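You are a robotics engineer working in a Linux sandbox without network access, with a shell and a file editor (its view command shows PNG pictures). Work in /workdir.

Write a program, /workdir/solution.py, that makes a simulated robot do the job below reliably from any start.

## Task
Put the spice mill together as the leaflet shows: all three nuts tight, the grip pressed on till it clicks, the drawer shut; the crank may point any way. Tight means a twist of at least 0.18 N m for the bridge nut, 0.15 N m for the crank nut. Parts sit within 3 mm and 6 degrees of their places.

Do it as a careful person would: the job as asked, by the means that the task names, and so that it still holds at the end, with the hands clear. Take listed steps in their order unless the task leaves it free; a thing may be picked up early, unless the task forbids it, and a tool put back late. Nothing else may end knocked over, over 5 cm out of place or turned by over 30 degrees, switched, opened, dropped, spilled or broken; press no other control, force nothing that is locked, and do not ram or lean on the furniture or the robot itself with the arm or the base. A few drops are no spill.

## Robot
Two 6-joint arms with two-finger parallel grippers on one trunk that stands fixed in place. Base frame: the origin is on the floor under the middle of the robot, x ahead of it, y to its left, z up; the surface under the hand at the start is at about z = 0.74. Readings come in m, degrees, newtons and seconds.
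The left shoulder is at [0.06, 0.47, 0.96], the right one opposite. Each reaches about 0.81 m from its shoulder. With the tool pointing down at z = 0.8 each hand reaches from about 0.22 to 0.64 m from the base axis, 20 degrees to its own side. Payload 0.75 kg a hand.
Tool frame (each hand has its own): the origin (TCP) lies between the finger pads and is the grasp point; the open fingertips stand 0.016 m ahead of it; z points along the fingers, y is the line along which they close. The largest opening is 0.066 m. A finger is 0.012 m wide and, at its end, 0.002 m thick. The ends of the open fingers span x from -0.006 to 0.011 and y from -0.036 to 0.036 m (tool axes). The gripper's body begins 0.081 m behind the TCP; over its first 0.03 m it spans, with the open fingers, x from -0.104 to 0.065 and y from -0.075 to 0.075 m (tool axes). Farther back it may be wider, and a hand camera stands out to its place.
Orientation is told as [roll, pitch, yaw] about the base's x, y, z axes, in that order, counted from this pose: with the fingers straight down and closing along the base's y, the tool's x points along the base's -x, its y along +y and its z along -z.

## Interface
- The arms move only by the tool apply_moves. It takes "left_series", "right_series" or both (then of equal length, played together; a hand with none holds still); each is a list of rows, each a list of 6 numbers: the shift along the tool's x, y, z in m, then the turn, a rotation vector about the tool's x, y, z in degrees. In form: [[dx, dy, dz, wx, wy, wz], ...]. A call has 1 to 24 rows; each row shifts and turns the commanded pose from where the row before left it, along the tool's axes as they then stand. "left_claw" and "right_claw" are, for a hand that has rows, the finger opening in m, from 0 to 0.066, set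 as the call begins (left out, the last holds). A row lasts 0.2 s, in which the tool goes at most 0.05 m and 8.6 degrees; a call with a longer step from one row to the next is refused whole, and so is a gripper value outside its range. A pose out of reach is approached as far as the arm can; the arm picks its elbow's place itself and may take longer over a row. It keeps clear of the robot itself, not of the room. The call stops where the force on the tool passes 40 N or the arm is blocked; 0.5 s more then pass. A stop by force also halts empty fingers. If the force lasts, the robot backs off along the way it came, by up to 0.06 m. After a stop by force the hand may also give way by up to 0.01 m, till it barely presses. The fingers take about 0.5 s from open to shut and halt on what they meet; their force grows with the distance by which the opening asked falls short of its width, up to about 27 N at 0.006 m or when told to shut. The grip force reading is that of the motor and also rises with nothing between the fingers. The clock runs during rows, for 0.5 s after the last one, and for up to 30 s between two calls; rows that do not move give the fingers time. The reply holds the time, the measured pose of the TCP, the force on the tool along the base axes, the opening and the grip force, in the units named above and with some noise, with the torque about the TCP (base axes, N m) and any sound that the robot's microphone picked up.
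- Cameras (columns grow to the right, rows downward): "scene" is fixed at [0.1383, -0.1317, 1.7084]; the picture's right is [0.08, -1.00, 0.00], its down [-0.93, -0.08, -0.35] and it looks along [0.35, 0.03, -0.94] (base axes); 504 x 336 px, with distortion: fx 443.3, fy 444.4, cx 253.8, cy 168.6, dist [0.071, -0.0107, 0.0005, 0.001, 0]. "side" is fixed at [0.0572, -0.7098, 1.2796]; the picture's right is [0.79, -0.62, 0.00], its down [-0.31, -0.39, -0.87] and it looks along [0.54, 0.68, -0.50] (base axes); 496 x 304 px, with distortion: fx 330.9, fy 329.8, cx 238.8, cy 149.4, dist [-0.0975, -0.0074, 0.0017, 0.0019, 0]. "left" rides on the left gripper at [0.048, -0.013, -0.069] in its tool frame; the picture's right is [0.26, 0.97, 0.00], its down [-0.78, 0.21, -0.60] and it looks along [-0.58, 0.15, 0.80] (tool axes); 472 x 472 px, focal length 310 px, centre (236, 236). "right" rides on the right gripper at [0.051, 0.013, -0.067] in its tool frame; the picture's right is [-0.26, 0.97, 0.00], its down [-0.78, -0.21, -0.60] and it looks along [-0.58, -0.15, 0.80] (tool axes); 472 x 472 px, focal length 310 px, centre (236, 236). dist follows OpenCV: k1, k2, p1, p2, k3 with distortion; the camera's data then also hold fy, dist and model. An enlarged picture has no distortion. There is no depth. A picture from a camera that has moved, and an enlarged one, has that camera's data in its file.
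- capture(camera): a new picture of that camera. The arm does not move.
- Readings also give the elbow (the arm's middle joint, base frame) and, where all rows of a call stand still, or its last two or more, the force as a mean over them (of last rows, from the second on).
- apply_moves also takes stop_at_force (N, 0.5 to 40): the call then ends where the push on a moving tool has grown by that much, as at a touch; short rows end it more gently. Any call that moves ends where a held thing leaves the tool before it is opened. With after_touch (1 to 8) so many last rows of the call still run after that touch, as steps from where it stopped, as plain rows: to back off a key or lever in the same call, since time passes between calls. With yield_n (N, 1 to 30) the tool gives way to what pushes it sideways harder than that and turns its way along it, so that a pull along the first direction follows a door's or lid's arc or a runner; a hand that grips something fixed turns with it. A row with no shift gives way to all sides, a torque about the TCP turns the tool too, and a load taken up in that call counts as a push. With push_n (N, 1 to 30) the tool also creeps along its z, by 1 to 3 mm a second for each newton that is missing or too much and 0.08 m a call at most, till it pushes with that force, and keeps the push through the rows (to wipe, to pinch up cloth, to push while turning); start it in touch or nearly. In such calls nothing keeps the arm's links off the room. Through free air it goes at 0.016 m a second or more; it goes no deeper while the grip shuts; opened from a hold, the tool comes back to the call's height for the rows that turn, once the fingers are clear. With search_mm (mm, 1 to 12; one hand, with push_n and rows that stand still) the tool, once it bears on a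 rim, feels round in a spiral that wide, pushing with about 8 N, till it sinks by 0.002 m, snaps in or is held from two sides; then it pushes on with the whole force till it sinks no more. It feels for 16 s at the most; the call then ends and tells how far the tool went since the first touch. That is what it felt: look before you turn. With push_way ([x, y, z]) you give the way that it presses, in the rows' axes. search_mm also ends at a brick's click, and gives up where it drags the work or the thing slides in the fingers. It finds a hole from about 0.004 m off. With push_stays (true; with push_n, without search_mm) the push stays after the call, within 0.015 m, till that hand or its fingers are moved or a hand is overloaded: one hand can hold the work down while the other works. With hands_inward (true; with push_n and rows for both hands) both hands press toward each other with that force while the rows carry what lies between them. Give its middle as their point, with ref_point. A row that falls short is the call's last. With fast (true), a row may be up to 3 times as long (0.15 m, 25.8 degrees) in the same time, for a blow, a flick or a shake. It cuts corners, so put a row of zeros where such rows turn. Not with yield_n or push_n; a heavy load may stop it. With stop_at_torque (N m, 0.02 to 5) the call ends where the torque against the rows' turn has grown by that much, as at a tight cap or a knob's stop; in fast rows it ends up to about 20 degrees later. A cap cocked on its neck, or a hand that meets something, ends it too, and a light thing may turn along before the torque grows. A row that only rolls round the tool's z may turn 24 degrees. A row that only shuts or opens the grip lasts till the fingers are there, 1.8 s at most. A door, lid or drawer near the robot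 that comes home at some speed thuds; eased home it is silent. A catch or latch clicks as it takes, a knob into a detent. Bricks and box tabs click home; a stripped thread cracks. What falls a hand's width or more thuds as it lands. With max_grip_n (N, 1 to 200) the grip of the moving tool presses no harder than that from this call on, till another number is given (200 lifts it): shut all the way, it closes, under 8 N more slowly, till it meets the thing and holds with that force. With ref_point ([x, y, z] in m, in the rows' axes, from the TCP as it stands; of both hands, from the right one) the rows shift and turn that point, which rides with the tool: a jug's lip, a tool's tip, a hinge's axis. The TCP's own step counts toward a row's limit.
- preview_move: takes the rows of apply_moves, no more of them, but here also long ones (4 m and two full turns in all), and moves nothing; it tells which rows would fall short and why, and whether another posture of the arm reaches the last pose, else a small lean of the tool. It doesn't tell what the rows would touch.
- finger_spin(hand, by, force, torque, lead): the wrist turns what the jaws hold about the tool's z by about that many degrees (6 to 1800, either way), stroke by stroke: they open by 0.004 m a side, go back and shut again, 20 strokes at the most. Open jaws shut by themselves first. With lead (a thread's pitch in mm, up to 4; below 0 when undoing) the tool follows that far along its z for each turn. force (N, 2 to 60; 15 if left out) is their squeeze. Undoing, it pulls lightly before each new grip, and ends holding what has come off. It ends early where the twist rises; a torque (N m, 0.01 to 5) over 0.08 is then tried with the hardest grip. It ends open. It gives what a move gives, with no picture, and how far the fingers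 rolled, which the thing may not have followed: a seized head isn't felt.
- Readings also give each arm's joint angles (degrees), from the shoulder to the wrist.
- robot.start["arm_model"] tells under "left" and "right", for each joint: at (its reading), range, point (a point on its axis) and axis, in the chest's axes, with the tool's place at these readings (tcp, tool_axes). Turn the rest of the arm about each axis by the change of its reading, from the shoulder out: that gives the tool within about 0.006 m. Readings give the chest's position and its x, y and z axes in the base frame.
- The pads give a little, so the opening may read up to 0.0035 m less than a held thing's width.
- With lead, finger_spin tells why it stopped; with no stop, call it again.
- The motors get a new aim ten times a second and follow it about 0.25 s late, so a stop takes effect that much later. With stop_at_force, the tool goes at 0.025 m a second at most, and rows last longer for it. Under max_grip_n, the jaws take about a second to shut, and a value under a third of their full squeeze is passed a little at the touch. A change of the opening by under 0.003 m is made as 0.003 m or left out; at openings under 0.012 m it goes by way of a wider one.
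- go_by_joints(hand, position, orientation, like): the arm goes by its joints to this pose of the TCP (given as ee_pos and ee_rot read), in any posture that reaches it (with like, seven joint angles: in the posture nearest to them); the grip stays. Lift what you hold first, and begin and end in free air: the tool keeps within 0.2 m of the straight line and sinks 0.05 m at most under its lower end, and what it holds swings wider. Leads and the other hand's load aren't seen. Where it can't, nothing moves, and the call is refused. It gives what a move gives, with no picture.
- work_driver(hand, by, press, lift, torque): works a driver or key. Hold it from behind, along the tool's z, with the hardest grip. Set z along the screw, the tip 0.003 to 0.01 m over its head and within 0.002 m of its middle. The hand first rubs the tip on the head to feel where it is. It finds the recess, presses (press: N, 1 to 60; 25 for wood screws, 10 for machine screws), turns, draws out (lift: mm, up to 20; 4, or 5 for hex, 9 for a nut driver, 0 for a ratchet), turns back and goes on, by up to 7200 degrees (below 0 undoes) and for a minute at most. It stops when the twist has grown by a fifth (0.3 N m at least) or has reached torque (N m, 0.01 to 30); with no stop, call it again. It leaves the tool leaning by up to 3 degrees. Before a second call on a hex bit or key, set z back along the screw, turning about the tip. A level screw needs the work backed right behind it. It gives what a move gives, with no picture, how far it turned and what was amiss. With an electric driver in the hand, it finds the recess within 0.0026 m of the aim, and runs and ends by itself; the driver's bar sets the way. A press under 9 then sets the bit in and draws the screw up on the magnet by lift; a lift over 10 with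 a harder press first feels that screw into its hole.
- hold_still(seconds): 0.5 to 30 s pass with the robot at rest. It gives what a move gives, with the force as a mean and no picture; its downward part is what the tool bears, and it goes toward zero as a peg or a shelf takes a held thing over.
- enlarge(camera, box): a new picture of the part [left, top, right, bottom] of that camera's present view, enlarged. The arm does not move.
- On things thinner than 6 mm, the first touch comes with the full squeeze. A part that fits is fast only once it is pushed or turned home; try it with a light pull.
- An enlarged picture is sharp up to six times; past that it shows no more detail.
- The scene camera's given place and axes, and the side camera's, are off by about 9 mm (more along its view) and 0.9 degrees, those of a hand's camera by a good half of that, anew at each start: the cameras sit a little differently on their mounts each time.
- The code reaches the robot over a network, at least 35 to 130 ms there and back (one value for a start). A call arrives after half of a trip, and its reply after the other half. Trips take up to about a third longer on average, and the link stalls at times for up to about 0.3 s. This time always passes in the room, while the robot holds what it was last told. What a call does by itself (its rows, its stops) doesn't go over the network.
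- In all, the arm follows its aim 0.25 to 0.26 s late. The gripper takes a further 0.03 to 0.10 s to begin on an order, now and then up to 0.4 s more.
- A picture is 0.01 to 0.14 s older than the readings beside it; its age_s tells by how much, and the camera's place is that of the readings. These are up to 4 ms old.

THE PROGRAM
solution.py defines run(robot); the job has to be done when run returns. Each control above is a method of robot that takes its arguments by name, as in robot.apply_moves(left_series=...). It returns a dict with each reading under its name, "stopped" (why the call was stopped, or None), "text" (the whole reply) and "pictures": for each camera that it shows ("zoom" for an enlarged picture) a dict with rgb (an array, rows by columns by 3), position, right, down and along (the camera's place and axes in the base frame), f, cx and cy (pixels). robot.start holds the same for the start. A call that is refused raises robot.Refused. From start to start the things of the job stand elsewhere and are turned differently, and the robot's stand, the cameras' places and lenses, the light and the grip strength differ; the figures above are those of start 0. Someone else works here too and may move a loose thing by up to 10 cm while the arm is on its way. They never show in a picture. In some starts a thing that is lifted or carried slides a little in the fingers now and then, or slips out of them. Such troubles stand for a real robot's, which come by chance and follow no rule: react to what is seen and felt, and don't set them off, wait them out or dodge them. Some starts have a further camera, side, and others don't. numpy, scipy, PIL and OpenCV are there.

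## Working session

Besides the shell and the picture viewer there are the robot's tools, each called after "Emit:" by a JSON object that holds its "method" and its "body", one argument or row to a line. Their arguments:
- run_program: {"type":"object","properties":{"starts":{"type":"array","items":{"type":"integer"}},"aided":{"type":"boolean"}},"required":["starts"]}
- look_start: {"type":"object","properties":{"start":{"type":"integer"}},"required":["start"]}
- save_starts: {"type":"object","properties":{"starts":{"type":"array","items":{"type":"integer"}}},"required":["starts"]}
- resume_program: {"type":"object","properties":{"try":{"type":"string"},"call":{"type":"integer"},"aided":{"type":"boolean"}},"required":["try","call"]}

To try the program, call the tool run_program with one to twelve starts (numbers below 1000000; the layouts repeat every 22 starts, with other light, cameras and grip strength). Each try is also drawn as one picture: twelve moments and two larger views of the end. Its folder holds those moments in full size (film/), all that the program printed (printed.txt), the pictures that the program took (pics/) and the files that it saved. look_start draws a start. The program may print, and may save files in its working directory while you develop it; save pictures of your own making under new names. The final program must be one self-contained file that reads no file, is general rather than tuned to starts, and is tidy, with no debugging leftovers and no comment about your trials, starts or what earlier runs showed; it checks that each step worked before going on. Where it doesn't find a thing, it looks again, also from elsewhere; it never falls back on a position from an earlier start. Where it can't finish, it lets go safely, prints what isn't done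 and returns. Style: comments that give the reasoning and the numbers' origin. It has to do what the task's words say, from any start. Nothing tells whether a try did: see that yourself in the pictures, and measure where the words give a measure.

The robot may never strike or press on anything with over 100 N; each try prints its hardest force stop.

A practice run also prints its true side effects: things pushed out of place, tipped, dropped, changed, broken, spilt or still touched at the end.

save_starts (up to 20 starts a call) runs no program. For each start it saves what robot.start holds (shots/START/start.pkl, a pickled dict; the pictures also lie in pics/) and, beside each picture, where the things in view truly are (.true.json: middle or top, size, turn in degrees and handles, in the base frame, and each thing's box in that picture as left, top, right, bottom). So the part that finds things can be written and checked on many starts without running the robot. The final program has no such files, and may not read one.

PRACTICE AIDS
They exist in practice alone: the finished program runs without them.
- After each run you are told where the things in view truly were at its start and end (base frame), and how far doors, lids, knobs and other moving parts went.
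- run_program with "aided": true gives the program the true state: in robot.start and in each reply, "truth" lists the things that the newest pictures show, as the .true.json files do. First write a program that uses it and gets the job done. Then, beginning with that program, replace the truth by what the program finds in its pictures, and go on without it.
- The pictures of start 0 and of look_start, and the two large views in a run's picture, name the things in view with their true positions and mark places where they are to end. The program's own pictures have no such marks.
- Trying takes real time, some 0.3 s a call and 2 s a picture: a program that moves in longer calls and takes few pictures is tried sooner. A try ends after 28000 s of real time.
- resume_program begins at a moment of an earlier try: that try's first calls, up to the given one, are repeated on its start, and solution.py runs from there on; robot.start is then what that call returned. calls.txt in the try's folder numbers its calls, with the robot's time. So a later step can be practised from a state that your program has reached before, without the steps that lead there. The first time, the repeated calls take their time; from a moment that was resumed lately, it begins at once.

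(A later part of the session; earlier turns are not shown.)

```bash
cd /workdir; cat src/00_head.py src/60_job.py
```

```text
"""Puts the spice mill together with two ViperX arms.

Lengths are in mm and angles in degrees.  Poses are 4 x 4 matrices in the mill's frame: the origin lies on the
table under the spindle, x points to the mill's back and z up.
"""
from functools import partial
from itertools import count, islice

import cv2
import numpy as np
from scipy.optimize import least_squares
from scipy.spatial.transform import Rotation


class Trouble(Exception):
    """A step did not work; the text says which.  A part whose place is no longer known comes with it."""

    def __init__(self, text, lost=None):
        super().__init__(text)
        self.lost = lost


# ---------------------------------------------------------------------------------------------------------------
# Poses
# ---------------------------------------------------------------------------------------------------------------

def pose(R=None, p=(0, 0, 0)):
    M = np.eye(4)
    M[:3, 3] = p
    if R is not None:
        M[:3, :3] = R
    return M


def shift(x=0.0, y=0.0, z=0.0):
    return pose(None, (x, y, z))


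def turn(axis, angle):
    """The turn about the x (0), y (1) or z (2) axis."""
    c, s = np.cos(np.radians(angle)), np.sin(np.radians(angle))
    i, j = (axis + 1) % 3, (axis + 2) % 3
    M = np.eye(4)
    M[i, i], M[i, j], M[j, i], M[j, j] = c, -s, s, c
    return M


def inv(M):
    return pose(M[:3, :3].T, -M[:3, :3].T @ M[:3, 3])


def apply(M, points):
    return np.asarray(points) @ M[:3, :3].T + M[:3, 3]


def from_vector(v):
    """Six numbers, a shift and a rotation vector, as a pose."""
    return pose(Rotation.from_rotvec(np.radians(v[3:6])).as_matrix(), v[:3])


def to_vector(M):
    return np.r_[M[:3, 3], np.degrees(Rotation.from_matrix(M[:3, :3]).as_rotvec())]


def gap(A, B):
    """The shift and the turn that lead from pose A to pose B, along the outer axes."""
    return to_vector(pose(B[:3, :3] @ A[:3, :3].T, B[:3, 3] - A[:3, 3]))


def moved(A, v):
    """Pose A shifted, and turned about its own origin, along the outer axes."""
    return pose(from_vector(v)[:3, :3] @ A[:3, :3], A[:3, 3] + v[:3])


def heading(v):
    return np.degrees(np.arctan2(v[1], v[0]))


def wrap(angle, period=360):
    return (angle + period / 2) % period - period / 2


def slant(M):
    """The angle between a pose's z axis and the vertical."""
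    return np.degrees(np.arccos(np.clip(M[2, 2], -1, 1)))


def lean(point, azimuth, tilt):
    """The tool at a point, its fingers tilted from straight down toward an azimuth and closing level."""
    return shift(*point) @ turn(2, azimuth) @ turn(1, 180 - tilt)


norm = np.linalg.norm
# ---------------------------------------------------------------------------------------------------------------
# Knowing where things are, and getting about among them
# ---------------------------------------------------------------------------------------------------------------

PARKED = {'left': np.array([20, -20, 97, 0, 100, 0.0]), 'right': np.array([-20, -20, 97, 0, 100, 0.0])}
MIDDLE = np.array([0, 0, TOP])          # of the mill


class Cell:
    """The two arms and the things on the table."""

    def __init__(self, robot):
        self.robot = robot
        self.arms = [Arm(robot, side) for side in SHOULDERS]
        self.mill, self.stand = Thing('mill', np.eye(4)), Thing('stand', np.eye(4))
        self.things = [self.mill, self.stand]
        self.sightings = []
        self.blanks = []        # places where a part seemed to be, but a close look found none
        self.begun = False      # once the hands are at work, a part may have fallen over

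    def other(self, arm):
        return self.arms[arm is self.arms[0]]

    def room(self, *without):
        return Room([t for t in self.things if t not in without])

    def scenery(self, *without):
        return [(t.shape, t.pose) for t in self.things if t.shape and t not in without]

    # ----- calibration -----

    def find_mill(self):
        """Finds the mill in the overview, and so where the robot and the scene camera stand in its frame."""
        x0, x1, y0, y1 = area = (300, 720, -300, 300)       # where both arms can work on it
        picture = mosaic(self.robot, level(oblong(x0 - 100, x1 + 100, y0 - 100, y1 + 100), TABLE_Z))
        view = View(picture, shift(z=-TABLE_Z) @ camera_pose(picture))
        belief, mill = Tints(view, area).search('mill', [], (8, 8, 8, 0.5, 0.5, 6))
        if belief < 0.45:
            raise Trouble('the mill was not found')
        self.things, self.sightings = [self.mill, self.stand], []
        found = locate(view, mill.shape, mill.pose, (8, 8, 8, 0.5, 0.5, 6), reach=8)
        self.scene = inv(found.pose) @ view.camera
        self.base = shift(z=-TABLE_Z) @ turn(2, -heading(found.pose[:2, 0])) @ shift(*-found.pose[:2, 3])
        # The mat around the mill, as far as a hand could get at a part on it: x0, x1, y0, y1.
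        self.area = (TABLE_EDGE - 10 - found.pose[0, 3], 260, -470, 470)
        self.unknowns = np.zeros(28)
        self.solve()

    def solve(self):
        """Fits the robot's place, and each arm's joint offsets and tool offset, to all sightings of the mill."""
        def adopt(x):
            self.stand.pose = shift(*x[:3]) @ turn(2, x[3]) @ self.base
            for i, arm in enumerate(self.arms):
                arm.base = self.stand.pose
                arm.offsets, arm.tool = x[4 + 12 * i:10 + 12 * i], from_vector(x[10 + 12 * i:16 + 12 * i])

        def errors(x):
            adopt(x)
            frame = shift(*MIDDLE)
            rest = [root @ to_vector(inv(frame) @ arm.pose_at(q) @ mill @ frame) for arm, q, mill, root in self.sightings]
            spread = np.r_[25, 25, 3, 1, np.tile([1, 1.5, 2, 3, 3, 3, 2, 2, 2, 0.5, 0.5, 0.5], 2)]
            return np.concatenate([*rest, x / spread])

        self.unknowns = least_squares(errors, self.unknowns, loss='soft_l1', f_scale=2, xtol=1e-4).x
        adopt(self.unknowns)

    def see_mill(self, arm, sigma=(3, 3, 3, 0.7, 0.7, 0.7), view=None):
        """Where the mill is by this arm's reckoning, here and now; None if it is not made out."""
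        view = view or arm.look()
        frame = shift(*MIDDLE)
        found = locate(view, self.mill.shape, np.eye(4), sigma, frame, self.scenery(self.mill))
        if found.score < 0.5 or found.count < 60:
            return None
        # What the arm's model leaves unexplained, 0.5 mm and 0.15 degrees, bounds the worth of a sighting.
        spread = np.linalg.inv(found.weight + 1e-6 * np.eye(6)) + np.diag(np.repeat([0.5, 0.15], 3) ** 2)
        root = np.linalg.cholesky(np.linalg.inv(spread)).T
        self.sightings.append((arm, view.joints, inv(arm.pose_at(view.joints)) @ found.pose, root))
        return found.pose

    def calibrate(self, arm):
        """Looks at the mill in postures that differ in every joint."""
        outward = heading(-arm.shoulder)
        # The fingers stand out best against the plain mat.
        for x, y in ((-150, 100), (-120, 220), (-60, 300), (-180, 20)):
            self.travel(arm, lean((x, y * np.sign(arm.shoulder[1]), 300), outward, 0))
            if arm.find_eye() > 0.6:
                break
        else:
            raise Trouble(f'the {arm.side} camera did not make out its fingers')
        seen = 0
        for tilt, aside, twist, distance in ((25, 0, 0, 190), (40, 30, 0, 170), (10, 35, 25, 170), (5, 0, -30, 150),
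                                             (20, -35, -20, 170), (40, -30, 15, 160), (45, 0, 0, 150), (25, 0, 0, 130)):
            # The camera sees best what lies a little above the fingers' line.
            poses = [lean(MIDDLE, outward + aside * k, tilt + more) @ turn(2, twist * k) @ shift(30, 0, -distance - back)
                     for more, back, k in ((0, 0, 1), (8, 20, 1), (15, 40, 0.8), (20, 80, 0.6), (25, 120, 0.5))]
            poses = [P for P in poses if arm.margin(P) > 0 and self.room().clearance(P, OPEN) > 25]
            if poses:
                self.travel(arm, shift(z=15) @ poses[0])
                arm.line(poses[0])
                if self.see_mill(arm, (20, 20, 15, 3, 3, 3) if seen < 3 else (6, 6, 6, 1.5, 1.5, 1.5)) is not None:
                    seen += 1
                    self.solve()
        if seen < 4:
            raise Trouble(f'the {arm.side} camera did not make out the mill')

    # ----- finding the parts -----

    def outlook(self, arm, point, *without):
        """A pose from which the hand's camera sees a point on the table and what lies around it, or None."""
        room, scenery = self.room(), self.scenery(*without)
        for distance, tilt in ((240, 10), (240, 25), (240, 40), (300, 25), (300, 40)):
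            for aside in (0, -25, 25, -50, 50):
                P = lean(point, heading(point - arm.shoulder) + aside, tilt) @ shift(20, 0, -distance)
                if (arm.margin(P) > 0 and room.clearance(P, OPEN) > 25
                        and not View(arm.lens, P @ arm.eye).hidden(point[None], scenery).any()):
                    return P

    def overview(self, corners):
        """The scene camera's view of a part of the mat."""
        for arm in self.arms:
            self.park(arm)
        return View(mosaic(self.robot, apply(inv(self.base), level(corners, 0))), self.scene)

    def views(self, by_hand):
        """Views of the mat: the scene camera's first, then the hands' of what that one sees worst."""
        yield self.overview(oblong(*self.area))
        for arm in (arm for arm in self.arms if by_hand and not arm.held):
            side = np.sign(arm.shoulder[1])
            for x, y in ((85, 20), (-130, 40), (20, 130), (-190, 280), (90, 300)):
                P = self.outlook(arm, np.array([x, side * y, 15]))
                if P is not None:
                    self.travel(arm, P, OPEN)
                    yield arm.look()
            self.park(arm)

    def missing(self):
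        kinds = list(LOOSE)
        for thing in self.things:
            if thing.kind in kinds:
                kinds.remove(thing.kind)
        return kinds

    def survey(self, by_hand=True):
        """Looks for all things whose place isn't known."""
        for view in self.views(by_hand):
            tints = Tints(view, self.area)
            if not any(t.kind == 'leaflet' for t in self.things):
                found = tints.leaflet()
                if found.score > 0.7 and found.count > 80:
                    self.things.append(Thing('leaflet', found.pose))
            for kind in self.missing():
                thing = self.find(tints, kind)
                if thing:
                    self.things.append(thing)
            if not self.missing():
                break

    def find(self, tints, kind):
        """A thing of a kind in a view, or None.  The spindle stands in its block till it is taken."""
        for block in (t for t in self.things if (t.kind, kind) == ('block', 'spindle')):
            thing = Thing(kind, block.pose @ shift(z=18))
            if not self.begun or locate(tints.view, thing.shape, thing.pose, (1.5, 1.5, 1, 0.5, 0.5, 0.1)).score > 0.4:
                return thing
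        if self.begun or kind != 'spindle':
            belief, thing = tints.search(kind, self.scenery(), (4, 4, 2, 0.5, 0.5, 8), None if self.begun else 1,
                                         [point for k, point in self.blanks if k == kind])
            print('survey', kind, round(belief, 2), thing and to_vector(thing.pose))
            if belief > 0.3:
                thing.sure = kind == 'block' or not self.begun
                return thing

    def inspect(self, thing):
        """Finds where a part has got to and on which side it lies: from close by, or else with the scene camera."""
        arms = sorted((arm for arm in self.arms if not arm.held), key=lambda arm: norm(arm.shoulder - thing.middle))
        for arm in arms:
            P = self.outlook(arm, thing.middle, thing)
            if P is not None:
                self.park(self.other(arm))
                self.travel(arm, P, OPEN)
                view = arm.look(thing.middle, 2 * thing.shape.radius + 90)
                break
        else:
            view = self.overview(oblong(-60, 60, -60, 60) + thing.middle[:2])
        belief, seen = Tints(view, self.area).search(thing.kind, self.scenery(thing), (4, 4, 1.5, 0.5, 0.5, 8), None)
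        print('inspect', thing.kind, round(belief, 2), seen and to_vector(seen.pose))
        if belief < 0.3:
            self.blanks.append((thing.kind, thing.middle))
            raise Trouble(f'the {thing.kind} is not where it seemed to be', thing)
        thing.pose, thing.sure = seen.pose, True

    def forget(self, thing):
        """A part is not where it was thought to be; the spindle may have been moved with its block."""
        self.things = [t for t in self.things if t is not thing and (thing.kind, t.kind) != ('spindle', 'block')]

    def loose(self, kind):
        """The loose things of a kind."""
        if kind in self.missing():
            self.survey()
        things = [t for t in self.things if t.kind == kind and t.loose]
        if not things:
            self.blanks = []
            raise Trouble(f'the {kind} was not found')
        for thing in things:
            if not thing.sure:
                self.inspect(thing)
        return things

    # ----- getting about -----

    def raised(self, arm, P, height):
        """A pose higher up, drawn in toward the shoulder as far as the reach asks."""
        inward = (arm.shoulder - P[:3, 3]) * (1, 1, 0)
        for share in np.arange(0, 0.3, 0.02):
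            higher = shift(*inward * share + (0, 0, height)) @ P
            if arm.margin(higher) > -3:
                break
        return higher

    def travel(self, arm, P, claw=None):
        """Takes the hand, and what it holds, to a pose over all that is in the way."""
        if arm.overstretched:
            arm.line(shift(z=max(300 - arm.pose[2, 3], 0)) @ arm.pose)
            arm.jump(PARKED[arm.side])
        room, start = self.room(*[arm.held[0]] if arm.held else []), arm.pose
        claw = None if arm.held else claw
        opening = max(arm.width, claw or 0)

        def clearance(M):
            if arm.held is None:
                return room.clearance(M, opening)
            load = apply(M @ arm.held[1], arm.held[0].shape.points)
            return min(room.clearance(M, opening), room.distance(load), load[:, 2].min())

        def shortfall(route):
            stops, worst = [arm.joints, *route], 0
            for a, b in zip(stops, stops[1:]):
                for t in np.linspace(0, 1, int(abs(b - a).max() / 2) + 2)[1:]:
                    M = arm.pose_at(a + (b - a) * t)
                    # The arm strays the more, the farther it is from either end.
                    wanted = min(25, *(c + 0.2 * norm(M[:3, 3] - end[:3, 3]) for c, end in ends))
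                    worst = max(worst, wanted - clearance(M))
            return worst

        ends, best = [(clearance(M), M) for M in (start, P)], None
        for height in (0, 60, 110, 160, 210, 260, 310):
            route = [arm.joints_for(self.raised(arm, M, height - M[2, 3])) for M in (start, P) if height > M[2, 3] + 15]
            route.append(arm.joints_for(P))
            short = shortfall(route)
            if best is None or short < best[0]:
                best = short, route
            if short < 2:
                break
        for q in best[1]:
            if not arm.swing(q, claw):
                raise Trouble(f'the {arm.side} arm was stopped on its way: {arm.reply["stopped"]}')

    def park(self, arm):
        if abs(arm.joints - PARKED[arm.side]).max() > 6:
            self.travel(arm, arm.pose_at(PARKED[arm.side]))
```

```bash
cd /workdir; cat src/70_handle.py
```

```text
# ---------------------------------------------------------------------------------------------------------------
# Choosing grasps, picking a part up and setting it down
# ---------------------------------------------------------------------------------------------------------------

APPROACH = 55       # the hand comes in along its fingers from this far, where its camera sees all of a part


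class Hold:
    """An arm and a grasp that can take or leave a part at a pose, and how awkward that is."""

    def __init__(self, cost, arm, grasp, M, stroke=0):
        self.cost, self.arm, self.grasp, self.pose, self.stroke = cost, arm, grasp, M, stroke
        self.failures = 0


def effort(*holds):
    """How awkward some holds with one grasp are together."""
    return holds[0].grasp.cost + sum(hold.cost for hold in holds)


def feasible(holds):
    return sorted((hold for hold in holds if hold.cost < np.inf), key=effort)


def spins(kind):
    """The turns about a part's own axis that leave it as it is."""
    return range(0, 360, {'drawer': 360, 'crank': 360, 'bridge': 180, 'cap': 60}.get(kind, 10))


def easiest(arm, grasp, room, opening, options):
    """The least awkward of some options (the part's pose, the tool's path), by joint margins and clearance."""
    rated = []
    for M, path in options:
        q = arm.joints_for(path[0])
        if (q > LOWEST).all() and (q < HIGHEST).all():
            margin = min(arm.margin(P) for P in path)
            if margin > -2:
                slope = abs(path[0][2, 1])
                cost = max(0, 1 - margin / 12, arm.strain(path[0])) + (abs(q[3]) + abs(q[5])) / 300 + 2 * slope
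                rated.append((cost, M, path))
    best = Hold(np.inf, arm, grasp, None)
    for cost, M, path in sorted(rated, key=lambda r: r[0]):
        crowding = 0
        for P in path:
            if cost + crowding < best.cost:
                clear = room.clearance(P, opening)
                crowding = max(crowding, 2 * max(0, 1 - clear / 12) ** 2 if clear > 2.5 else np.inf)
        if cost + crowding < best.cost:
            best = Hold(cost + crowding, arm, grasp, M)
    return best


def hold_on_table(arm, grasp, kind, M, room, roll=0.3):
    """The jaws close about level: roll is the sine of their greatest slope."""
    options = []
    for spin in spins(kind):
        P = M @ turn(2, spin) @ grasp.pose
        if abs(P[2, 1]) < roll and P[2, 2] < -0.3:
            path = [P, P @ shift(z=-18), P @ shift(z=-APPROACH), shift(z=25) @ P @ shift(z=-30)]
            options.append((M @ turn(2, spin), path))
    return easiest(arm, grasp, room, grasp.opening, options)


def off_the_table(kind, grasp):
    """Whether a grasp keeps the hand off the table, with the part in its first rest."""
    poses = [resting(kind, *RESTS[kind][0]) @ turn(2, spin) @ grasp.pose for spin in spins(kind)]
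    return any(abs(P[2, 1]) < 0.3 and Room([]).clearance(P, grasp.opening) > 2.5 for P in poses)


def hold_on_mill(goals, way_out, arm, grasp, room):
    """The part comes to one of its goals against way_out, a shift; the hand leaves along its fingers."""
    options = [(goal, [goal @ grasp.pose, goal @ grasp.pose @ shift(z=-25),
                       *(shift(*np.multiply(way_out, k)) @ goal @ grasp.pose for k in (0.25, 0.5, 1))]) for goal in goals]
    return easiest(arm, grasp, room, min(grasp.width + 8, OPEN), options)


# A nut on its thread is held this much nearer the fingertips than it is carried, which keeps them 6 mm off its seat.
SHALLOW = shift(z=-4.5)


def hold_for_turning(seat, arm, grasp, room):
    """The longest stroke about a nut's axis, up to 144 degrees; the pose is the nut's where the stroke begins."""
    def free(angle):
        path = [seat @ turn(2, angle) @ shift(z=height) @ grasp.pose @ SHALLOW for height in (0, 10, 22)]
        return all(arm.margin(P) > 0 for P in path) and all(room.clearance(P, grasp.opening) > 3.5 for P in path)

    angles = heading(seat[:3, 3] - arm.shoulder) + np.arange(-120, 121, 6)
    angles = np.array([a for a in angles if free(a)])
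    run = max(np.split(angles, np.flatnonzero(np.diff(angles) > 7) + 1), key=len)
    stroke = min(6 * (len(run) - 1), 144)
    if stroke < 36:
        return Hold(np.inf, arm, grasp, None)
    begin, end = (seat @ turn(2, run.mean() + k * stroke / 2) for k in (1, -1))
    return Hold(200 / stroke - 1 + max(arm.strain(M @ grasp.pose) for M in (begin, end)), arm, grasp, begin, stroke)


class Handler(Cell):
    def takes(self, kind, M, room, grasps):
        return (hold_on_table(arm, grasp, kind, M, room) for grasp in grasps for arm in self.arms)

    def plan(self, thing, leave):
        """The legs (a hold to take, a hold to leave) that bring a part to the mill: one, or two by way of the table.

        leave(arm, grasp, room) gives the hold at the mill.  The legs come with their cost.
        """
        room, kind = self.room(thing), thing.kind
        takes = list(self.takes(kind, thing.pose, room, grasps_for(kind)))
        leaves = [leave(take.arm, take.grasp, room) for take in takes]
        direct = min(zip(takes, leaves), key=lambda leg: effort(*leg))
        best, takes, leaves = [direct], feasible(takes)[:4], feasible(leaves)
        if not leaves:
            raise Trouble(f'no hand can bring the {kind} to its place')
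        leaves = [hold for hold in leaves if off_the_table(kind, hold.grasp)][:5]
        # A second leg takes a minute and is one more chance to slip, so it has to be clearly easier.
        limit = effort(*direct) - (9 if kind == 'spindle' else 2)
        takes = takes or feasible(self.takes(kind, thing.pose, room, rough_grasps(kind)))[:6]
        if takes and leaves and limit > effort(takes[0]) + effort(leaves[0]):
            for M in self.free_places(thing, RESTS[kind][0], takes[0].arm, leaves[0].arm):
                first = min(((h, hold_on_table(h.arm, h.grasp, kind, M, room)) for h in takes),
                            key=lambda leg: effort(*leg))
                if effort(*first) + effort(leaves[0]) < limit:
                    second = min(((hold_on_table(h.arm, h.grasp, kind, M, room), h) for h in leaves),
                                 key=lambda leg: effort(*leg))
                    if effort(*first) + effort(*second) < limit:
                        best, limit = [first, second], effort(*first) + effort(*second) - 0.3
        return sum(effort(*leg) + 2 for leg in best), best

    def lane(self):
        """What the drawer and the hand that brings it pass through."""
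        return [Thing('lane', np.eye(4))] if any(t.kind == 'drawer' and t.loose for t in self.things) else []

    def free_places(self, thing, tilts, *arms, spots=8):
        """Poses of a tilted part on free patches of the mat; first those that are roomy and that the arms reach well."""
        room, rest = self.room(thing, self.stand), resting(thing.kind, *tilts)
        room += Room(self.lane() if thing.kind != 'drawer' else [])
        rated = []
        for p in (np.array([x, y, 5.0]) for x in range(-290, 60, 25) for y in range(-325, 326, 25)):
            spare = room.distance(p[None], 99) - min(thing.shape.radius, 45)
            ahead = apply(inv(self.stand.pose), p)[0] - TABLE_EDGE - thing.shape.radius
            if spare > 12 and ahead > 45:
                reach = max(abs(norm((p - arm.shoulder)[:2]) - 450) for arm in arms)
                rated.append((reach + 3 * max(45 - spare, 0) + max(110 - ahead, 0), *p[:2]))
        poses = [shift(x, y) @ turn(2, a) @ rest for _, x, y in sorted(rated)[:spots]
                 for a in range(0, period(thing.kind, rest), 20)]
        return [M for M in poses if room.distance(apply(M, thing.shape.points)) > 12]

    def see_lying(self, arm, thing, spread):
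        """Looks at a part on the table.  Gives its pose by this arm's reckoning, here and now."""
        view = arm.look(thing.middle, 2.2 * thing.shape.radius + 4 * spread)
        sigma = (spread, spread, 1.5, 0.5, 0.5, spread if period(thing.kind, thing.pose) > 1 else 0.1)
        found = locate(view, thing.shape, thing.pose, sigma, others=self.scenery(thing))
        if found.count < 20:        # out of this camera's sight
            return thing.pose
        if found.score < 0.33:
            raise Trouble(f'the {thing.kind} is not where it was', thing)
        thing.slide_to(found.pose)
        return found.pose

    def see_held(self, arm):
        """Measures how the part sits in the fingers."""
        thing, held = arm.held
        view = arm.look(apply(arm.pose @ held, thing.shape.middle), 2.3 * thing.shape.radius)
        pads, others = arm.pose @ shift(z=PAD), self.scenery(thing)
        # Between the pads it can slide, and turn about the line along which they close, far more than otherwise.
        found = locate(view, thing.shape, arm.pose @ held, (2, 0.7, 2, 2, 5, 2), pads, others)
        if found.score < 0.45:
            guesses = [pads @ turn(1, a) @ inv(pads) @ arm.pose @ held for a in range(-36, 37, 6)]
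            wider = locate(view, thing.shape, arm.pose @ held, (5, 1, 5, 2, 25, 2), pads, others, guesses, keep=3)
            found = wider if wider.score > found.score + 0.08 else found
        if found.score > 0.25:
            arm.held = thing, inv(arm.pose) @ found.pose

    def pick(self, thing, hold):
        arm, grasp = hold.arm, hold.grasp
        self.park(self.other(arm))
        thing.pose = hold.pose
        self.travel(arm, shift(z=12) @ thing.pose @ grasp.pose @ shift(z=-APPROACH), OPEN)
        arm.line(thing.pose @ grasp.pose @ shift(z=-APPROACH))
        arm.line(self.see_lying(arm, thing, 6) @ grasp.pose @ shift(z=-28), 8)
        M = self.see_lying(arm, thing, 1.5)
        P = M @ grasp.pose
        arm.settle(P @ shift(z=-22), 1.2, 3, 5)
        arm.line(P @ shift(z=-9), 3, grasp.opening)
        arm.settle(P, 0.8, 1, 2)
        print('before', gap(P, arm.pose))
        if norm(gap(P, arm.pose)[:3]) > 5:
            raise Trouble(f'the hand did not get to the {thing.kind}', thing)
        arm.jaws(0, max_grip_n=200)
        print('width', arm.width, gap(P, arm.pose))
        if not max(grasp.width - 4.5, 0.5 * grasp.width) < arm.width < grasp.width + 3:
            raise Trouble(f'the fingers missed the {thing.kind}', thing)
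        arm.held, arm.hold, self.begun = (thing, inv(arm.pose) @ M), hold, True
        if Room([self.stand]).distance(apply(shift(z=35) @ M, thing.shape.points)) < 10:
            arm.line(arm.pose @ shift(z=-45), 5)        # out from under the stand's plate
        self.lift(arm, 30)
        self.see_held(arm)

    def lift(self, arm, height):
        """Goes straight up.  The shoulder's friction first swallows some 15 mm, so it goes in stages and steers."""
        start = arm.pose
        for _ in range(int(height / 10) + 4):
            left = height - (arm.pose - start)[2, 3]
            if left < 4:
                break
            arm.line(shift(z=height - left + 14) @ start, 4)

    def lower(self, arm, P, free=0.0, step=4.0, feel=4.0, axis=None):
        """Lowers the hand to a pose, or till it bears on something.  Gives the height left.

        It steers down to the height free above the pose.  Where a rim holds it up, it feels round in
        spirals up to feel wide, also turning a little about an upright axis.
        """
        lag, width = 0.0, 2.5
        while True:
            start = arm.pose
            way = gap(start, P)
            left, stuck = -way[2], arm.bearing or lag > 30
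            if left < 1.2 or (stuck and (left < 3 or width > feel)):
                return left
            if stuck:
                a = np.arange(1, 25) * np.pi / 4
                r = width * np.minimum(a / 12, np.minimum(1, (a[-1] - a) / 2))
                about = start if axis is None else axis
                about, twist = shift(*about[:3, 3]), r * np.sin(a / 3) * (0 if axis is None else 0.5)
                arm.follow([shift(x + way[0], y + way[1]) @ about @ turn(2, t) @ inv(about) @ start
                            for x, y, t in zip(r * np.cos(a), r * np.sin(a), twist)], stop_at_force=18)
                sunk = (start - arm.pose)[2, 3]
                lag, width = 0 if arm.reply['stopped'] else lag - sunk, 2.5 if sunk > 3 else width + 1.5
                print('    wiggle', gap(P, arm.pose), round(lag, 1), arm.force)
                continue
            # Steering a hand that doesn't sink would only wind the arm up.
            if lag > 0:
                arm.nod(depth := 3)
            else:
                way *= left > free
                way[2] = -(depth := min(step, left + 0.5))
                arm.line(moved(start, way), step / 2.5)
            sunk = (start - arm.pose)[2, 3]
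            lag = 0 if sunk > 0.35 * depth else lag + depth - sunk
            print('    sink', gap(P, arm.pose), round(lag, 1), arm.force)

    def let_go(self, arm, opening):
        thing, held = arm.held
        arm.ease()
        thing.pose, arm.held = arm.pose @ held, None
        arm.jaws(opening)
        self.withdraw(arm)

    def withdraw(self, arm):
        arm.line(shift(z=12) @ arm.pose @ shift(z=-45), 6)

    def set_down(self, hold):
        """Leaves the held part on the table.  One that can't be left in its first rest falls into some rest."""
        arm = hold.arm
        thing = arm.held[0]
        self.travel(arm, shift(z=40) @ hold.pose @ inv(arm.held[1]))
        arm.line(shift(z=18) @ hold.pose @ inv(arm.held[1]), 6)
        self.see_held(arm)
        self.lower(arm, hold.pose @ inv(arm.held[1]), feel=0)
        self.let_go(arm, hold.grasp.opening)
        thing.pose = shift(*(thing.pose - hold.pose)[:2, 3]) @ hold.pose
        thing.sure = abs(slant(hold.pose) - RESTS[thing.kind][0][0]) < 1
```

```bash
cd /workdir; cat src/90_job.py
```

```text
# ---------------------------------------------------------------------------------------------------------------
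# The leaflet's steps.  Each can be begun again after a mishap.
# ---------------------------------------------------------------------------------------------------------------

DRAWER_SEAT, BRIDGE_SEAT = shift(-6, 0, PORCH), shift(z=108) @ turn(2, 90)
NUT_SEATS = shift(0, STUD_Y, 122), shift(0, -STUD_Y, 122)
CRANK_SEAT, CAP_SEAT = shift(z=144), shift(z=156)
SAGGING = shift(z=0.4) @ turn(1, 5.5)       # the crank, till the cap clamps it
# The twists to stop at, well over the task's 0.18 and 0.15 N m; the fingers slip at about 0.35.
NUT_TWIST, CAP_TWIST = 0.26, 0.22


class Job(Fitter):
    def fitted(self, kind, seat=None):
        """The part of a kind that is on the mill, or on the thread over a seat; None if there is none."""
        for thing in self.things:
            if thing.kind == kind and not thing.loose and (seat is None or norm((thing.pose - seat)[:2, 3]) < 5):
                return thing

    def find_bearings(self):
        for arm in self.arms:
            arm.swing(PARKED[arm.side], OPEN)
        self.find_mill()
        self.survey(by_hand=False)
        for arm in self.arms:
            self.calibrate(arm)
            self.park(arm)
        if self.missing():
            self.survey()

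    def start_drawer(self):
        """Slides the drawer a third of the way in, as far as the fingers on its sides allow."""
        # Its back dips a little, so that it feels the porch and stays well under the lintel.
        begun = shift(-52, 0, PORCH + 1.5) @ turn(1, 3)
        leave, lane = partial(hold_on_mill, [begun], (-42, 0, 0)), Room(self.lane())
        apart = {t: lane.distance(apply(t.pose, t.shape.points), 99) for t in self.movable() if t.kind != 'drawer'}
        for thing in sorted(apart, key=apart.get):
            room = Room([t for t in self.things if t.kind != 'drawer'])
            cramped = all(effort(leave(arm, grasp, room)) > 3 for arm in self.arms for grasp in grasps_for('drawer'))
            if apart[thing] < (40 if cramped else 0) and not self.put_aside(thing):
                self.free(thing)
        hold = self.fetch('drawer', leave)
        arm, self.seen = hold.arm, np.eye(4)

        def tool(x, z=0):
            return self.seen @ shift(x, 0, z) @ begun @ inv(arm.held[1])

        self.travel(arm, tool(-52, 40))
        self.lower(arm, tool(-48, 12), step=10)
        # The opening is 2 mm wider than the drawer and 10 mm higher.  Later attempts aim a little beside.
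        for aside, height in ((0, 1), (0, 0), (1, 1), (-1, 0), (2, 0), (-2, 1)):
            self.align(arm, self.mill)
            self.see_held(arm)
            self.seen = shift(y=aside) @ self.seen
            arm.settle(tool(-46, 7), 1, 3, 3)
            self.lower(arm, tool(-44, height), step=3, feel=0)
            if self.push(arm, tool(0, height + 0.5), 3.5) < 8:
                self.lower(arm, tool(0, -2), step=2, feel=0)
                drawer, left = arm.held[0], (tool(0) - arm.pose)[0, 3]
                self.let_go(arm, OPEN)
                drawer.pose, drawer.loose = shift(-52 - left, 0, PORCH), False
                return
            arm.line(tool(-48, 3), 5)
            self.lift(arm, 9)
        raise Trouble('the drawer did not go into its opening')

    def shut_drawer(self):
        """Pushes on its front with the fingers astride the knob."""
        drawer = self.fitted('drawer')
        room = self.room(drawer)
        grasps = [Grasp(lean((-36, 0, 14), azimuth, tilt) @ shift(z=-16), 18, 26, abs(tilt - 52) / 30 + abs(azimuth) / 30)
                  for tilt in (38, 45, 52, 60) for azimuth in (0, -15, 15)]
        hold = min((hold_on_mill([shift(-8) @ DRAWER_SEAT], (-52, 0, 0), arm, grasp, room)
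                    for arm in self.arms for grasp in grasps),
                   key=lambda h: h.cost + h.grasp.cost)
        if hold.cost == np.inf:
            raise Trouble('no hand can push the drawer')
        arm = hold.arm
        self.park(self.other(arm))
        self.travel(arm, shift(-14, 0, 35) @ drawer.pose @ hold.grasp.pose, hold.grasp.opening)
        self.align(arm, self.mill)
        self.lower(arm, self.seen @ shift(-12) @ drawer.pose @ hold.grasp.pose, step=8)
        # The fingertips wedge a little on the knob, so the hand stops some 3 mm short of where the drawer's front is.
        left = self.push(arm, self.seen @ shift(8) @ DRAWER_SEAT @ hold.grasp.pose, 6) - 11
        arm.line(shift(-40, 0, 30) @ arm.pose, 8)
        drawer.pose = shift(-max(left, 0)) @ DRAWER_SEAT
        found = self.see_fitted(arm, drawer, (3, 1, 0.5, 0.5, 0.5, 1))
        print('  SHUT', left, round(found.score, 2), gap(DRAWER_SEAT, found.pose))
        if found.score > 0.45:
            left = (DRAWER_SEAT - found.pose)[0, 3]
        drawer.pose = shift(-max(left, 0)) @ DRAWER_SEAT
        if left > 2.5:
            raise Trouble(f'the drawer stands {left:.0f} mm open')

    def fetch_for(self, kind, seat, liking=lambda grasp: 0):
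        """Fetches a part that goes straight down onto its seat."""
        way = WAYS[kind]

        def leave(arm, grasp, room):
            hold = hold_on_mill([shift(z=way.depth) @ seat @ turn(2, a) for a in spins(kind)],
                                (0, 0, way.rise - way.depth), arm, grasp, room)
            hold.cost -= liking(grasp)
            return hold

        hold = self.fetch(kind, leave)
        hold.pose = shift(z=-way.depth) @ hold.pose
        return hold

    def place(self, kind, seat):
        if not self.fitted(kind):
            hold = self.fetch_for(kind, seat)
            self.insert(hold, self.mill)
            self.release(hold, hold.pose)

    def fit_spindle(self):
        """Before it goes in, the spindle also serves to draw out what no hand can get at."""
        if self.fitted('spindle'):
            return
        if self.missing():
            self.survey()
        if not any(arm.held for arm in self.arms):
            self.bring_near(self.arms)
        # Held high up, it keeps the hand above the mill's studs.
        rake = bool(self.stranded())
        hold = self.fetch_for('spindle', shift(z=RECESS), 
                              lambda g: rake * ((g.pose[2, 3] - 88) / 6 - abs(147 - slant(g.pose)) / 10))
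        self.bring_near([hold.arm])
        self.insert(hold, self.mill)
        self.release(hold, hold.pose)

    def fit_nut(self, seat, torque):
        nut = self.fitted('nut', seat)
        if nut:
            hold = self.reach_nut(nut, seat, self.arms)
        else:
            hold = self.fetch('nut', partial(hold_for_turning, seat))
            nut = self.start_nut(hold, self.mill)
        self.screw(hold, nut, torque)

    def fit_crank(self):
        """The crank is laid so that it points where a hand can steady it."""
        if self.fitted('crank'):
            return
        teams = [self.teamwork(CRANK_SEAT @ turn(2, a)) for a in range(105, 256, 15)]
        print('  TEAMS', [(round(heading(t.pose[:2, 0])), round(t.cost, 1)) for t in teams])
        least = min(team.cost for team in teams)

        def leave(arm, grasp, room):
            holds = [hold_on_mill([team.pose], (0, 0, WAYS['crank'].rise), arm, grasp, room) for team in teams]
            for hold, team in zip(holds, teams):
                hold.cost, hold.team = hold.cost + team.cost - least, team
            return min(holds, key=lambda h: h.cost)

        if least == np.inf:
            raise Trouble('no hand can steady the crank')
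        hold = self.fetch('crank', leave)
        crank, self.team = hold.arm.held[0], hold.team
        self.insert(hold, self.fitted('spindle'))
        self.release(hold, hold.pose @ SAGGING)
        crank.pose = hold.pose

    def fit_cap(self):
        """The spindle would turn along with the cap, so the other hand steadies the crank meanwhile."""
        crank, cap = self.fitted('crank'), self.fitted('cap')
        self.find_crank(crank)
        if abs(gap(crank.pose, self.team.pose)[5]) > 15:
            team = self.teamwork(crank.pose)
            self.team = team if team.cost < np.inf else self.team
        holder, turner = self.team.arm, self.other(self.team.arm)

        def leave(arm, grasp, room):
            if arm is holder:
                return Hold(np.inf, arm, grasp, None)
            return hold_for_turning(CAP_SEAT, arm, grasp, room + Room([Thing('hand', self.team.pose @ self.team.grasp.pose)]))

        hold = None if cap else self.fetch('cap', leave)
        try:
            self.steady(crank, self.team)
            if cap:
                hold = self.reach_nut(cap, CAP_SEAT, [turner])
            else:
                cap = self.start_nut(hold, self.fitted('spindle'))
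            # Till the crank is clamped, only the spindle's friction holds it; a push of 8 mm, some 6 N, is enough.
            self.screw(hold, cap, CAP_TWIST, press=8)
        finally:
            self.clear(turner)
            self.things = [t for t in self.things if t.kind != 'hand']
            holder.jaws(40)
            self.lift(holder, 32)

    def fit_grip(self):
        crank = self.fitted('crank')
        self.find_crank(crank)
        seat = crank.pose @ shift(PIN, 0, 9.7)
        if self.fitted('grip'):         # it fell onto the pin, so it hasn't clicked
            self.fitted('grip').loose = True
        # A hand that points upward can hardly see the crank.
        hold = self.fetch_for('grip', seat, lambda grasp: min(slant(grasp.pose) - 100, 0) / 15)
        arm = hold.arm
        self.insert(hold, crank)
        # It clicks at about 16 N; the arm gives some 2 mm for each newton.
        arm.heard, clicked = '', False
        for _ in range(14):
            way = gap(arm.pose, self.seen @ hold.pose @ inv(arm.held[1])) / 2
            if way[2] > 2 and not arm.bearing:      # it has gone by the pin
                break
            way[2] = -6
            arm.line(moved(arm.pose, way), 2)
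            print('    press', way, arm.force, arm.heard)
            clicked = 'snap' in arm.heard or 'click' in arm.heard
            if clicked or arm.force[2] > 32:
                break
        arm.ease()
        if not clicked and not self.caught(arm):
            self.lift(arm, 25)
            raise Trouble('the grip did not click')
        grip = arm.held[0]
        self.let_go(arm, hold.grasp.opening)
        self.see_seated(arm, grip, seat)
        grip.loose = False

    def steps(self):
        return [
            ('find the mill and its parts', self.find_bearings),
            ('put the drawer in', self.start_drawer),
            ('shut the drawer', self.shut_drawer),
            ('stand the spindle in the body', self.fit_spindle),
            ('put the ring burr on', partial(self.place, 'ring', shift(z=RECESS))),
            ('put the hopper on', partial(self.place, 'hopper', shift(z=TOP))),
            ('put the bridge on', partial(self.place, 'bridge', BRIDGE_SEAT)),
            # One nut tightened alone would tip the bridge over the hopper's rim.
            ('run the first bridge nut down', partial(self.fit_nut, NUT_SEATS[0], None)),
            ('tighten the second bridge nut', partial(self.fit_nut, NUT_SEATS[1], NUT_TWIST)),
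            ('tighten the first bridge nut', partial(self.fit_nut, NUT_SEATS[0], NUT_TWIST)),
            ('put the crank on', self.fit_crank),
            ('tighten the crank nut', self.fit_cap),
            ('press the grip on', self.fit_grip),
        ]

    def clear(self, arm):
        """Takes a hand away from wherever it is, with what it holds, and parks it."""
        if abs(arm.joints - PARKED[arm.side]).max() > 6:
            if arm.held:
                self.lift(arm, 30)
            elif self.room().clearance(arm.pose, arm.width) < 15:
                self.withdraw(arm)
            self.park(arm)

    def attempt(self, name, action):
        """Tells whether an action worked."""
        try:
            action()
            return True
        except (Trouble, self.robot.Refused, ArithmeticError, LookupError, ValueError) as trouble:
            print(f'Trying to {name}: {trouble}.')
            if not isinstance(trouble, Trouble): __import__('traceback').print_exc(file=__import__('sys').stdout)
            if getattr(trouble, 'lost', None):
                self.forget(trouble.lost)
            return False

    def recover(self):
        """Parks the hands that hold nothing."""
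        for arm in self.arms:
            if arm.held is None:
                if arm.width < 55:
                    arm.jaws(arm.width + 10)
                self.attempt('take a hand away', partial(self.clear, arm))

    def work(self, steps):
        """Does the steps in order, each with up to eight attempts.  Gives those that are left."""
        for i, (name, step) in enumerate(steps):
            for _ in range(8):
                if self.attempt(name, step):
                    break
                self.recover()
            else:
                return steps[i:]
        return []

    def finish(self):
        """Leaves both hands empty and clear of the work."""
        for arm in self.arms:
            if arm.held:
                self.attempt('put a part down', partial(self.put_down, arm))
        self.recover()


def run(robot):
    job = Job(robot)
    left = job.work(job.steps())
    job.finish()
    print('Not done: ' + '; '.join(name for name, _ in left) + '.' if left else 'The mill is put together.')
```

```bash
cd /workdir; cat src/80_steps.py
```

```text
# ---------------------------------------------------------------------------------------------------------------
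# Work at the mill: fitting a part into its place and turning nuts
# ---------------------------------------------------------------------------------------------------------------

class Way:
    """How a part goes down onto its seat, by its heights above that.

    It comes in at rise, can catch at the entries, and is lowered to depth; it may stay slack higher than that.
    Where it catches, it is moved about by up to feel.
    """

    def __init__(self, rise, entries, depth, slack=3.0, feel=4.0):
        self.rise, self.entries, self.depth, self.slack, self.feel = rise, entries, depth, slack, feel


WAYS = {
    'spindle': Way(33, (11,), 1.5, feel=0),     # its pivot meets the recess's floor; moved about, it would only swing
    'ring': Way(112, (16,), 9),                 # the fingertips near the top plate; it slides down the rest
    'hopper': Way(96, (10,), 1.5),              # it goes over the ring
    'bridge': Way(61, (55.5, 36, 22), 1.5),     # the spindle's tip, its shoulder, the studs
    'nut': Way(16, (8,), 2, 8, 2.5),            # a nut comes to rest on its thread, just under the entry
    'crank': Way(27, (19.5,), 1.5),
    'cap': Way(16, (7.5,), 1.5, 8, 2.5),
    'grip': Way(24, (15.5,), 0, 5, 0),          # feeling about would only drag the crank along
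}
THREADED = 'nut', 'cap'
PITCH, THREAD = 1.0, 6.1        # of all three nuts, and how far they go from taking the thread to their seats
FIRST_TURN = 32


class Fitter(Porter):
    def see_against_mill(self, arm, thing, sigma, **options):
        """Where the mill is by this arm's reckoning here and now, and a fit of a part on it in the same picture."""
        view = arm.look()
        mill = self.see_mill(arm, view=view)
        mill = np.eye(4) if mill is None else mill
        if thing is self.mill:
            return mill, None
        others = [(t.shape, t.pose if arm.held and t is arm.held[0] else mill @ t.pose)
                  for t in self.things if t.shape and t is not thing]
        turns = {'cap': (-20, 0, 20), 'crank': (-8, -4, 0, 4, 8)}.get(thing.kind, (0,))
        guesses = [mill @ turn(2, a) @ thing.pose for a in turns]
        return mill, locate(view, thing.shape, mill @ thing.pose, sigma, others=others, guesses=guesses, **options)

    def see_fitted(self, arm, thing, sigma):
        """A fit of a part on the mill, free of the arm's errors."""
        mill, found = self.see_against_mill(arm, thing, sigma)
        found.pose = inv(mill) @ found.pose
        return found

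    def align(self, arm, support):
        """Notes how far the mill, or a part on it, is seen off its place by this arm's reckoning here and now."""
        sigma = (0.4, 0.4, 0.4, 0.6, 0.6, 0.1) if support.kind == 'spindle' else (1.5, 1.5, 0.7, 0.3, 0.3, 2.5)
        self.seen, found = self.see_against_mill(arm, support, sigma, reach=4 if support.kind == 'spindle' else 10)
        if found and found.score > 0.3:
            self.seen = found.pose @ inv(support.pose)

    def insert(self, hold, support):
        """Lowers the held part onto its seat.  Where it is held up, it is lifted and aimed anew."""
        arm, thing = hold.arm, hold.arm.held[0]
        way, self.seen = WAYS[thing.kind], np.eye(4)

        def tool(height):
            return self.seen @ shift(z=height) @ hold.pose @ inv(arm.held[1])

        def pass_entry(entry, goal):
            self.lower(arm, tool(entry + 9), step=10)
            for attempt in range(4 if way.feel else 10):
                self.align(arm, support)
                self.see_held(arm)
                # The pictures' error comes back at each look, so later attempts aim a little beside.
                self.seen = shift(*apply(turn(2, 137 * attempt), (0.75 * max(attempt - 1, 0) ** 0.5, 0, 0))) @ self.seen
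                self.lower(arm, tool(entry + 4), step=3, feel=0)
                if (arm.pose - tool(entry))[2, 3] > -1:
                    arm.settle(tool(entry + 2.5), 0.5, 3, np.inf, 6)
                left = self.lower(arm, tool(goal), entry - goal - 2, 3, way.feel, self.seen if thing.kind == 'bridge' else None)
                print('  LEFT', thing.kind, entry, round(left, 1), gap(tool(goal), arm.pose))
                if left < way.slack and (thing.kind not in THREADED or self.take_thread(arm)):
                    return True
                self.lift(arm, (tool(entry + 10) - arm.pose)[2, 3])
                arm.line(shift(z=max((arm.pose - tool(0))[2, 3], entry + 6)) @ tool(0), 5)

        self.travel(arm, self.raised(arm, tool(way.rise), 22))
        try:
            arm.line(tool(way.rise + 10), 6)
            if all(pass_entry(e, way.depth if e == way.entries[-1] else e - 5) for e in way.entries):
                return
            self.lift(arm, (tool(way.rise + 10) - arm.pose)[2, 3])
        except Trouble as trouble:
            # What slips out here may well have dropped into its place.
            arm.jaws(hold.grasp.opening)
            self.withdraw(arm)
            seat = shift(z=THREAD * (thing.kind in THREADED)) @ hold.pose
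            raise Trouble(str(trouble), None if self.see_seated(arm, thing, seat) > 0.5 else thing) from None
        raise Trouble(f'the {thing.kind} did not go into its place')

    def take_thread(self, arm):
        """Gives the held nut its first turn, and tells whether it has taken the thread.  A pull would lift the spindle."""
        start, (nut, held) = arm.pose, arm.held
        axis = shift(*(start @ held)[:3, 3])
        arm.follow([axis @ turn(2, -a) @ inv(axis) @ start for a in np.linspace(0, FIRST_TURN, 9)[1:]])
        drift = (arm.pose @ held - axis)[:3, 3]
        print('    first turn', drift, arm.force)
        return self.caught(arm) if nut.kind == 'nut' else norm(drift[:2]) < 2.5 and drift[2] > -3.5

    def caught(self, arm):
        """Whether the held part is fast, so that a light pull doesn't lift it."""
        start, pulled = arm.pose, 0
        while arm.force[2] > -6 and pulled < 60:
            arm.line(shift(z=10) @ arm.pose, 5)
            pulled += 10
            print('    pull', gap(start, arm.pose), arm.force)
            if (arm.pose - start)[2, 3] > 4.5:
                return False
        arm.line(shift(z=-pulled) @ arm.pose, 8)
        return True

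    def see_seated(self, arm, thing, seat):
        """Looks whether a part is on its seat; one that is clearly seen off it stays loose.  Gives the fit's score."""
        thing.pose = seat
        found = self.see_fitted(arm, thing, (1, 1, 3, 2, 2, {'crank': 5, 'bridge': 3, 'cap': 20}.get(thing.kind, 0.1)))
        off = gap(seat, found.pose)
        print('  SEATED', thing.kind, round(found.score, 2), found.count, off)
        thing.loose = found.score > 0.5 and (norm(off[:3]) > 3.5 or norm(off[3:5]) > 7)
        if thing.loose:
            thing.pose = found.pose
        return found.score

    def release(self, hold, seat):
        """Lets go of a part on the mill, and checks that it sits."""
        arm, thing = hold.arm, hold.arm.held[0]
        self.let_go(arm, min(hold.grasp.opening, hold.grasp.width + 10))
        self.see_seated(arm, thing, seat)
        if thing.loose:
            raise Trouble(f'the {thing.kind} sits askew')

    def stroke(self, hold, torque, fast, press):
        """Shuts the fingers on a nut and turns it down.  Gives the angle, and whether the twist rose to torque."""
        arm, axis = hold.arm, self.seen @ hold.pose
        start = arm.pose
        angles = np.linspace(0, hold.stroke, int(hold.stroke / (15 if fast else 7.5)) + 2)[1:]
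        # Three rows stand still while the fingers shut.
        arm.follow([start] * 3 + [axis @ turn(2, -a) @ shift(z=-press) @ inv(axis) @ start for a in angles], 0,
                   fast=fast, stop_at_torque=torque)
        print('    stroke', gap(start, arm.pose)[5].round(), arm.force, arm.torque, round(arm.width, 1))
        if arm.width < hold.grasp.width - 8:
            return 0.0, False
        return -gap(start, arm.pose)[5], 'torque' in (arm.reply['stopped'] or '')

    def swing_back(self, hold, height):
        """Opens the fingers and takes them back to where a stroke begins, on a nut at a height above its seat."""
        arm, axis = hold.arm, self.seen @ hold.pose
        arm.ease()

        def tool(angle, lift):
            return axis @ turn(2, angle) @ shift(z=height + lift) @ hold.grasp.pose @ SHALLOW

        angle = wrap(heading((inv(axis) @ arm.pose)[:2, 1])) - 90
        # The shoulder's friction can let the hand sag by 15 mm on the way, so it goes back that much higher.
        path = [tool(a, 14) for a in np.linspace(angle, 0, int(-angle / 15) + 2)]
        arm.follow([arm.pose] * 3 + path + [tool(0, lift) for lift in (8, 3, 0)], hold.grasp.opening, fast=True)
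        arm.settle(tool(0, 0), 2.5, 3, 3)

    def screw(self, hold, nut, torque=None, press=0):
        """Turns a nut down stroke by stroke, till the twist reaches torque; without one, to just above its seat."""
        arm, seat = hold.arm, pose(None, hold.pose[:3, 3])
        height, stops, low = (nut.pose - seat)[2, 3], 0, 0
        for n in range(int(2.5 * THREAD / PITCH * 360 / hold.stroke) + 10):
            # Weak fingers slip before the twist is reached; then it comes down, but not under the task's figure.
            asked = max((torque or 0) - max(low - 1200, 0) / 4000, 0.16)
            angle, stopped = self.stroke(hold, asked, low == 0, press)
            height -= PITCH * angle / 360
            self.swing_back(hold, max(height, 0))
            nut.pose = shift(z=max(height, 0)) @ seat
            if n % 4 == 0 or stopped or angle == 0:
                found = self.see_fitted(arm, nut, (0.7, 0.7, 2, 0.5, 0.5, 20 if nut.kind == 'cap' else 0.1))
                print('  HEIGHT', nut.kind, n, round(height, 2), round(found.score, 2), gap(seat, found.pose)[:3], stopped, round(angle), low)
                # Counting turns is the finer measure; the picture tells when the nut hasn't followed the fingers.
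                if found.score > 0.5 and abs((found.pose - seat)[2, 3] - 1 - height) > 3:
                    height = (found.pose - seat)[2, 3] - 1
                elif found.score <= 0.5 and angle == 0:
                    raise Trouble(f'the {nut.kind} fell off its thread', nut)
            low += angle * (height < 1)
            stops = (stops + 1) * stopped
            if height < 3 and (stops >= 2 if torque else stopped or height < 0.8):
                nut.pose = seat
                return self.withdraw(arm)
            if stops > 3:
                break
        raise Trouble(f'the {nut.kind} did not go down')

    def start_nut(self, hold, support):
        """Sets the held nut on its thread, where it stays from then on."""
        nut = hold.arm.held[0]
        self.insert(hold, support)
        nut.pose, nut.loose, hold.arm.held = shift(z=THREAD - PITCH * FIRST_TURN / 360) @ hold.pose, False, None
        self.swing_back(hold, THREAD)
        return nut

    def reach_nut(self, nut, seat, arms):
        """Brings open fingers to a nut that is on its thread; gives the hold for turning it."""
        room = self.room(nut)
        hold = min((hold_for_turning(seat, arm, grasp, room) for arm in arms for grasp in grasps_for(nut.kind)),
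                   key=lambda h: h.cost + h.grasp.cost)
        if hold.cost == np.inf:
            raise Trouble(f'no hand can turn the {nut.kind}')
        if len(arms) > 1:
            self.park(self.other(hold.arm))
        P = shift(z=(nut.pose - seat)[2, 3]) @ hold.pose @ hold.grasp.pose @ SHALLOW
        self.travel(hold.arm, shift(z=24) @ P, hold.grasp.opening)
        self.align(hold.arm, self.mill)
        self.lower(hold.arm, self.seen @ P, step=6)
        hold.arm.settle(self.seen @ P, 2, 2, 2)
        return hold

    def teamwork(self, M):
        """With the crank at a pose: a hold that steadies it and leaves the other hand most room to turn the cap.

        The open fingers stand astride the crank's end, which keeps it from turning but leaves it free to rise.
        """
        fixed = [t for t in self.things if t.kind not in ('crank', 'cap')]
        best = Hold(np.inf, None, None, M)
        for holder in self.arms:
            for tilt in (76, 68, 60, 52, 45):
                grasp = pinch((62, 0, 3), 180, tilt, 14, spare=12)
                P = M @ grasp.pose
                hold = easiest(holder, grasp, Room(fixed), grasp.opening, [(M, [P, shift(z=35) @ P])])
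                if hold.cost + 0.4 < best.cost:
                    room = Room([*fixed, Thing('crank', M), Thing('hand', P)])
                    hold.cost += min(hold_for_turning(CAP_SEAT, self.other(holder), g, room).cost + g.cost
                                     for g in grasps_for('cap'))
                    best = min(best, hold, key=lambda h: h.cost)
        return best

    def find_crank(self, crank):
        """Finds which way the crank points, for a touch is enough to turn it."""
        # Seen from the scene camera, the crank stands out over the mat beyond the mill.
        corners = level(oblong(-90, 90, -90, 90), CRANK_SEAT[2, 3])
        corners -= (corners - self.scene[:3, 3]) * corners[:, 2:] / (corners[:, 2:] - self.scene[2, 3])
        view, others = self.overview(corners[:, :2]), self.scenery(crank)
        guess = max((CRANK_SEAT @ turn(2, a) for a in range(0, 360, 4)),
                    key=lambda M: view.slide(crank.shape, M, 5, others)[0])
        found = locate(view, crank.shape, guess, (2, 2, 2, 1, 3, 4), others=others)
        print('  CRANK', round(found.score, 2), to_vector(found.pose))
        if found.score > 0.35:
            crank.pose = CRANK_SEAT @ turn(2, heading(found.pose[:2, 0]))

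    def steady(self, crank, hold):
        """Puts a hand astride the crank and brings it to the hold's heading.  The hand stays, in the other's way."""
        arm = hold.arm
        self.park(self.other(arm))
        self.travel(arm, shift(z=45) @ crank.pose @ hold.grasp.pose, 40)
        arm.line(shift(z=32) @ crank.pose @ hold.grasp.pose, 6)
        crank.pose = crank.pose @ SAGGING
        found = self.see_fitted(arm, crank, (2, 2, 2, 1, 3, 5))
        print('  CRANK', round(found.score, 2), to_vector(found.pose))
        crank.pose = CRANK_SEAT @ turn(2, heading((found if found.score > 0.4 else crank).pose[:2, 0]))
        self.lower(arm, crank.pose @ hold.grasp.pose, step=8)
        arm.jaws(hold.grasp.opening)
        arm.settle(hold.pose @ hold.grasp.pose, 2, 3, 3)
        crank.pose = hold.pose
        self.things.append(Thing('hand', arm.pose))

    def push(self, arm, P, step=5.0):
        """Moves the hand toward the mill's back, to a pose or till something holds it.  Gives the way left."""
        lag = 0.0
        while True:
            start = arm.pose
            way = gap(start, P)
            left = way[0]
            print('    push', gap(P, arm.pose), round(lag, 1), arm.force)
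            if left < 1 or lag > 14:
                arm.line(shift(-lag) @ start, 6)
                return left
            way *= 1 if lag < 7 else 0
            way[0] = min(step, left + 0.5)
            # Raising the hand would first wind up the shoulder's friction, and then lift it too far.
            way[2] = 0 if arm.bearing else min(way[2], 0)
            arm.line(moved(start, way), step / 2.5)
            lag = max(lag + way[0] - (arm.pose - start)[0, 3], 0)
```

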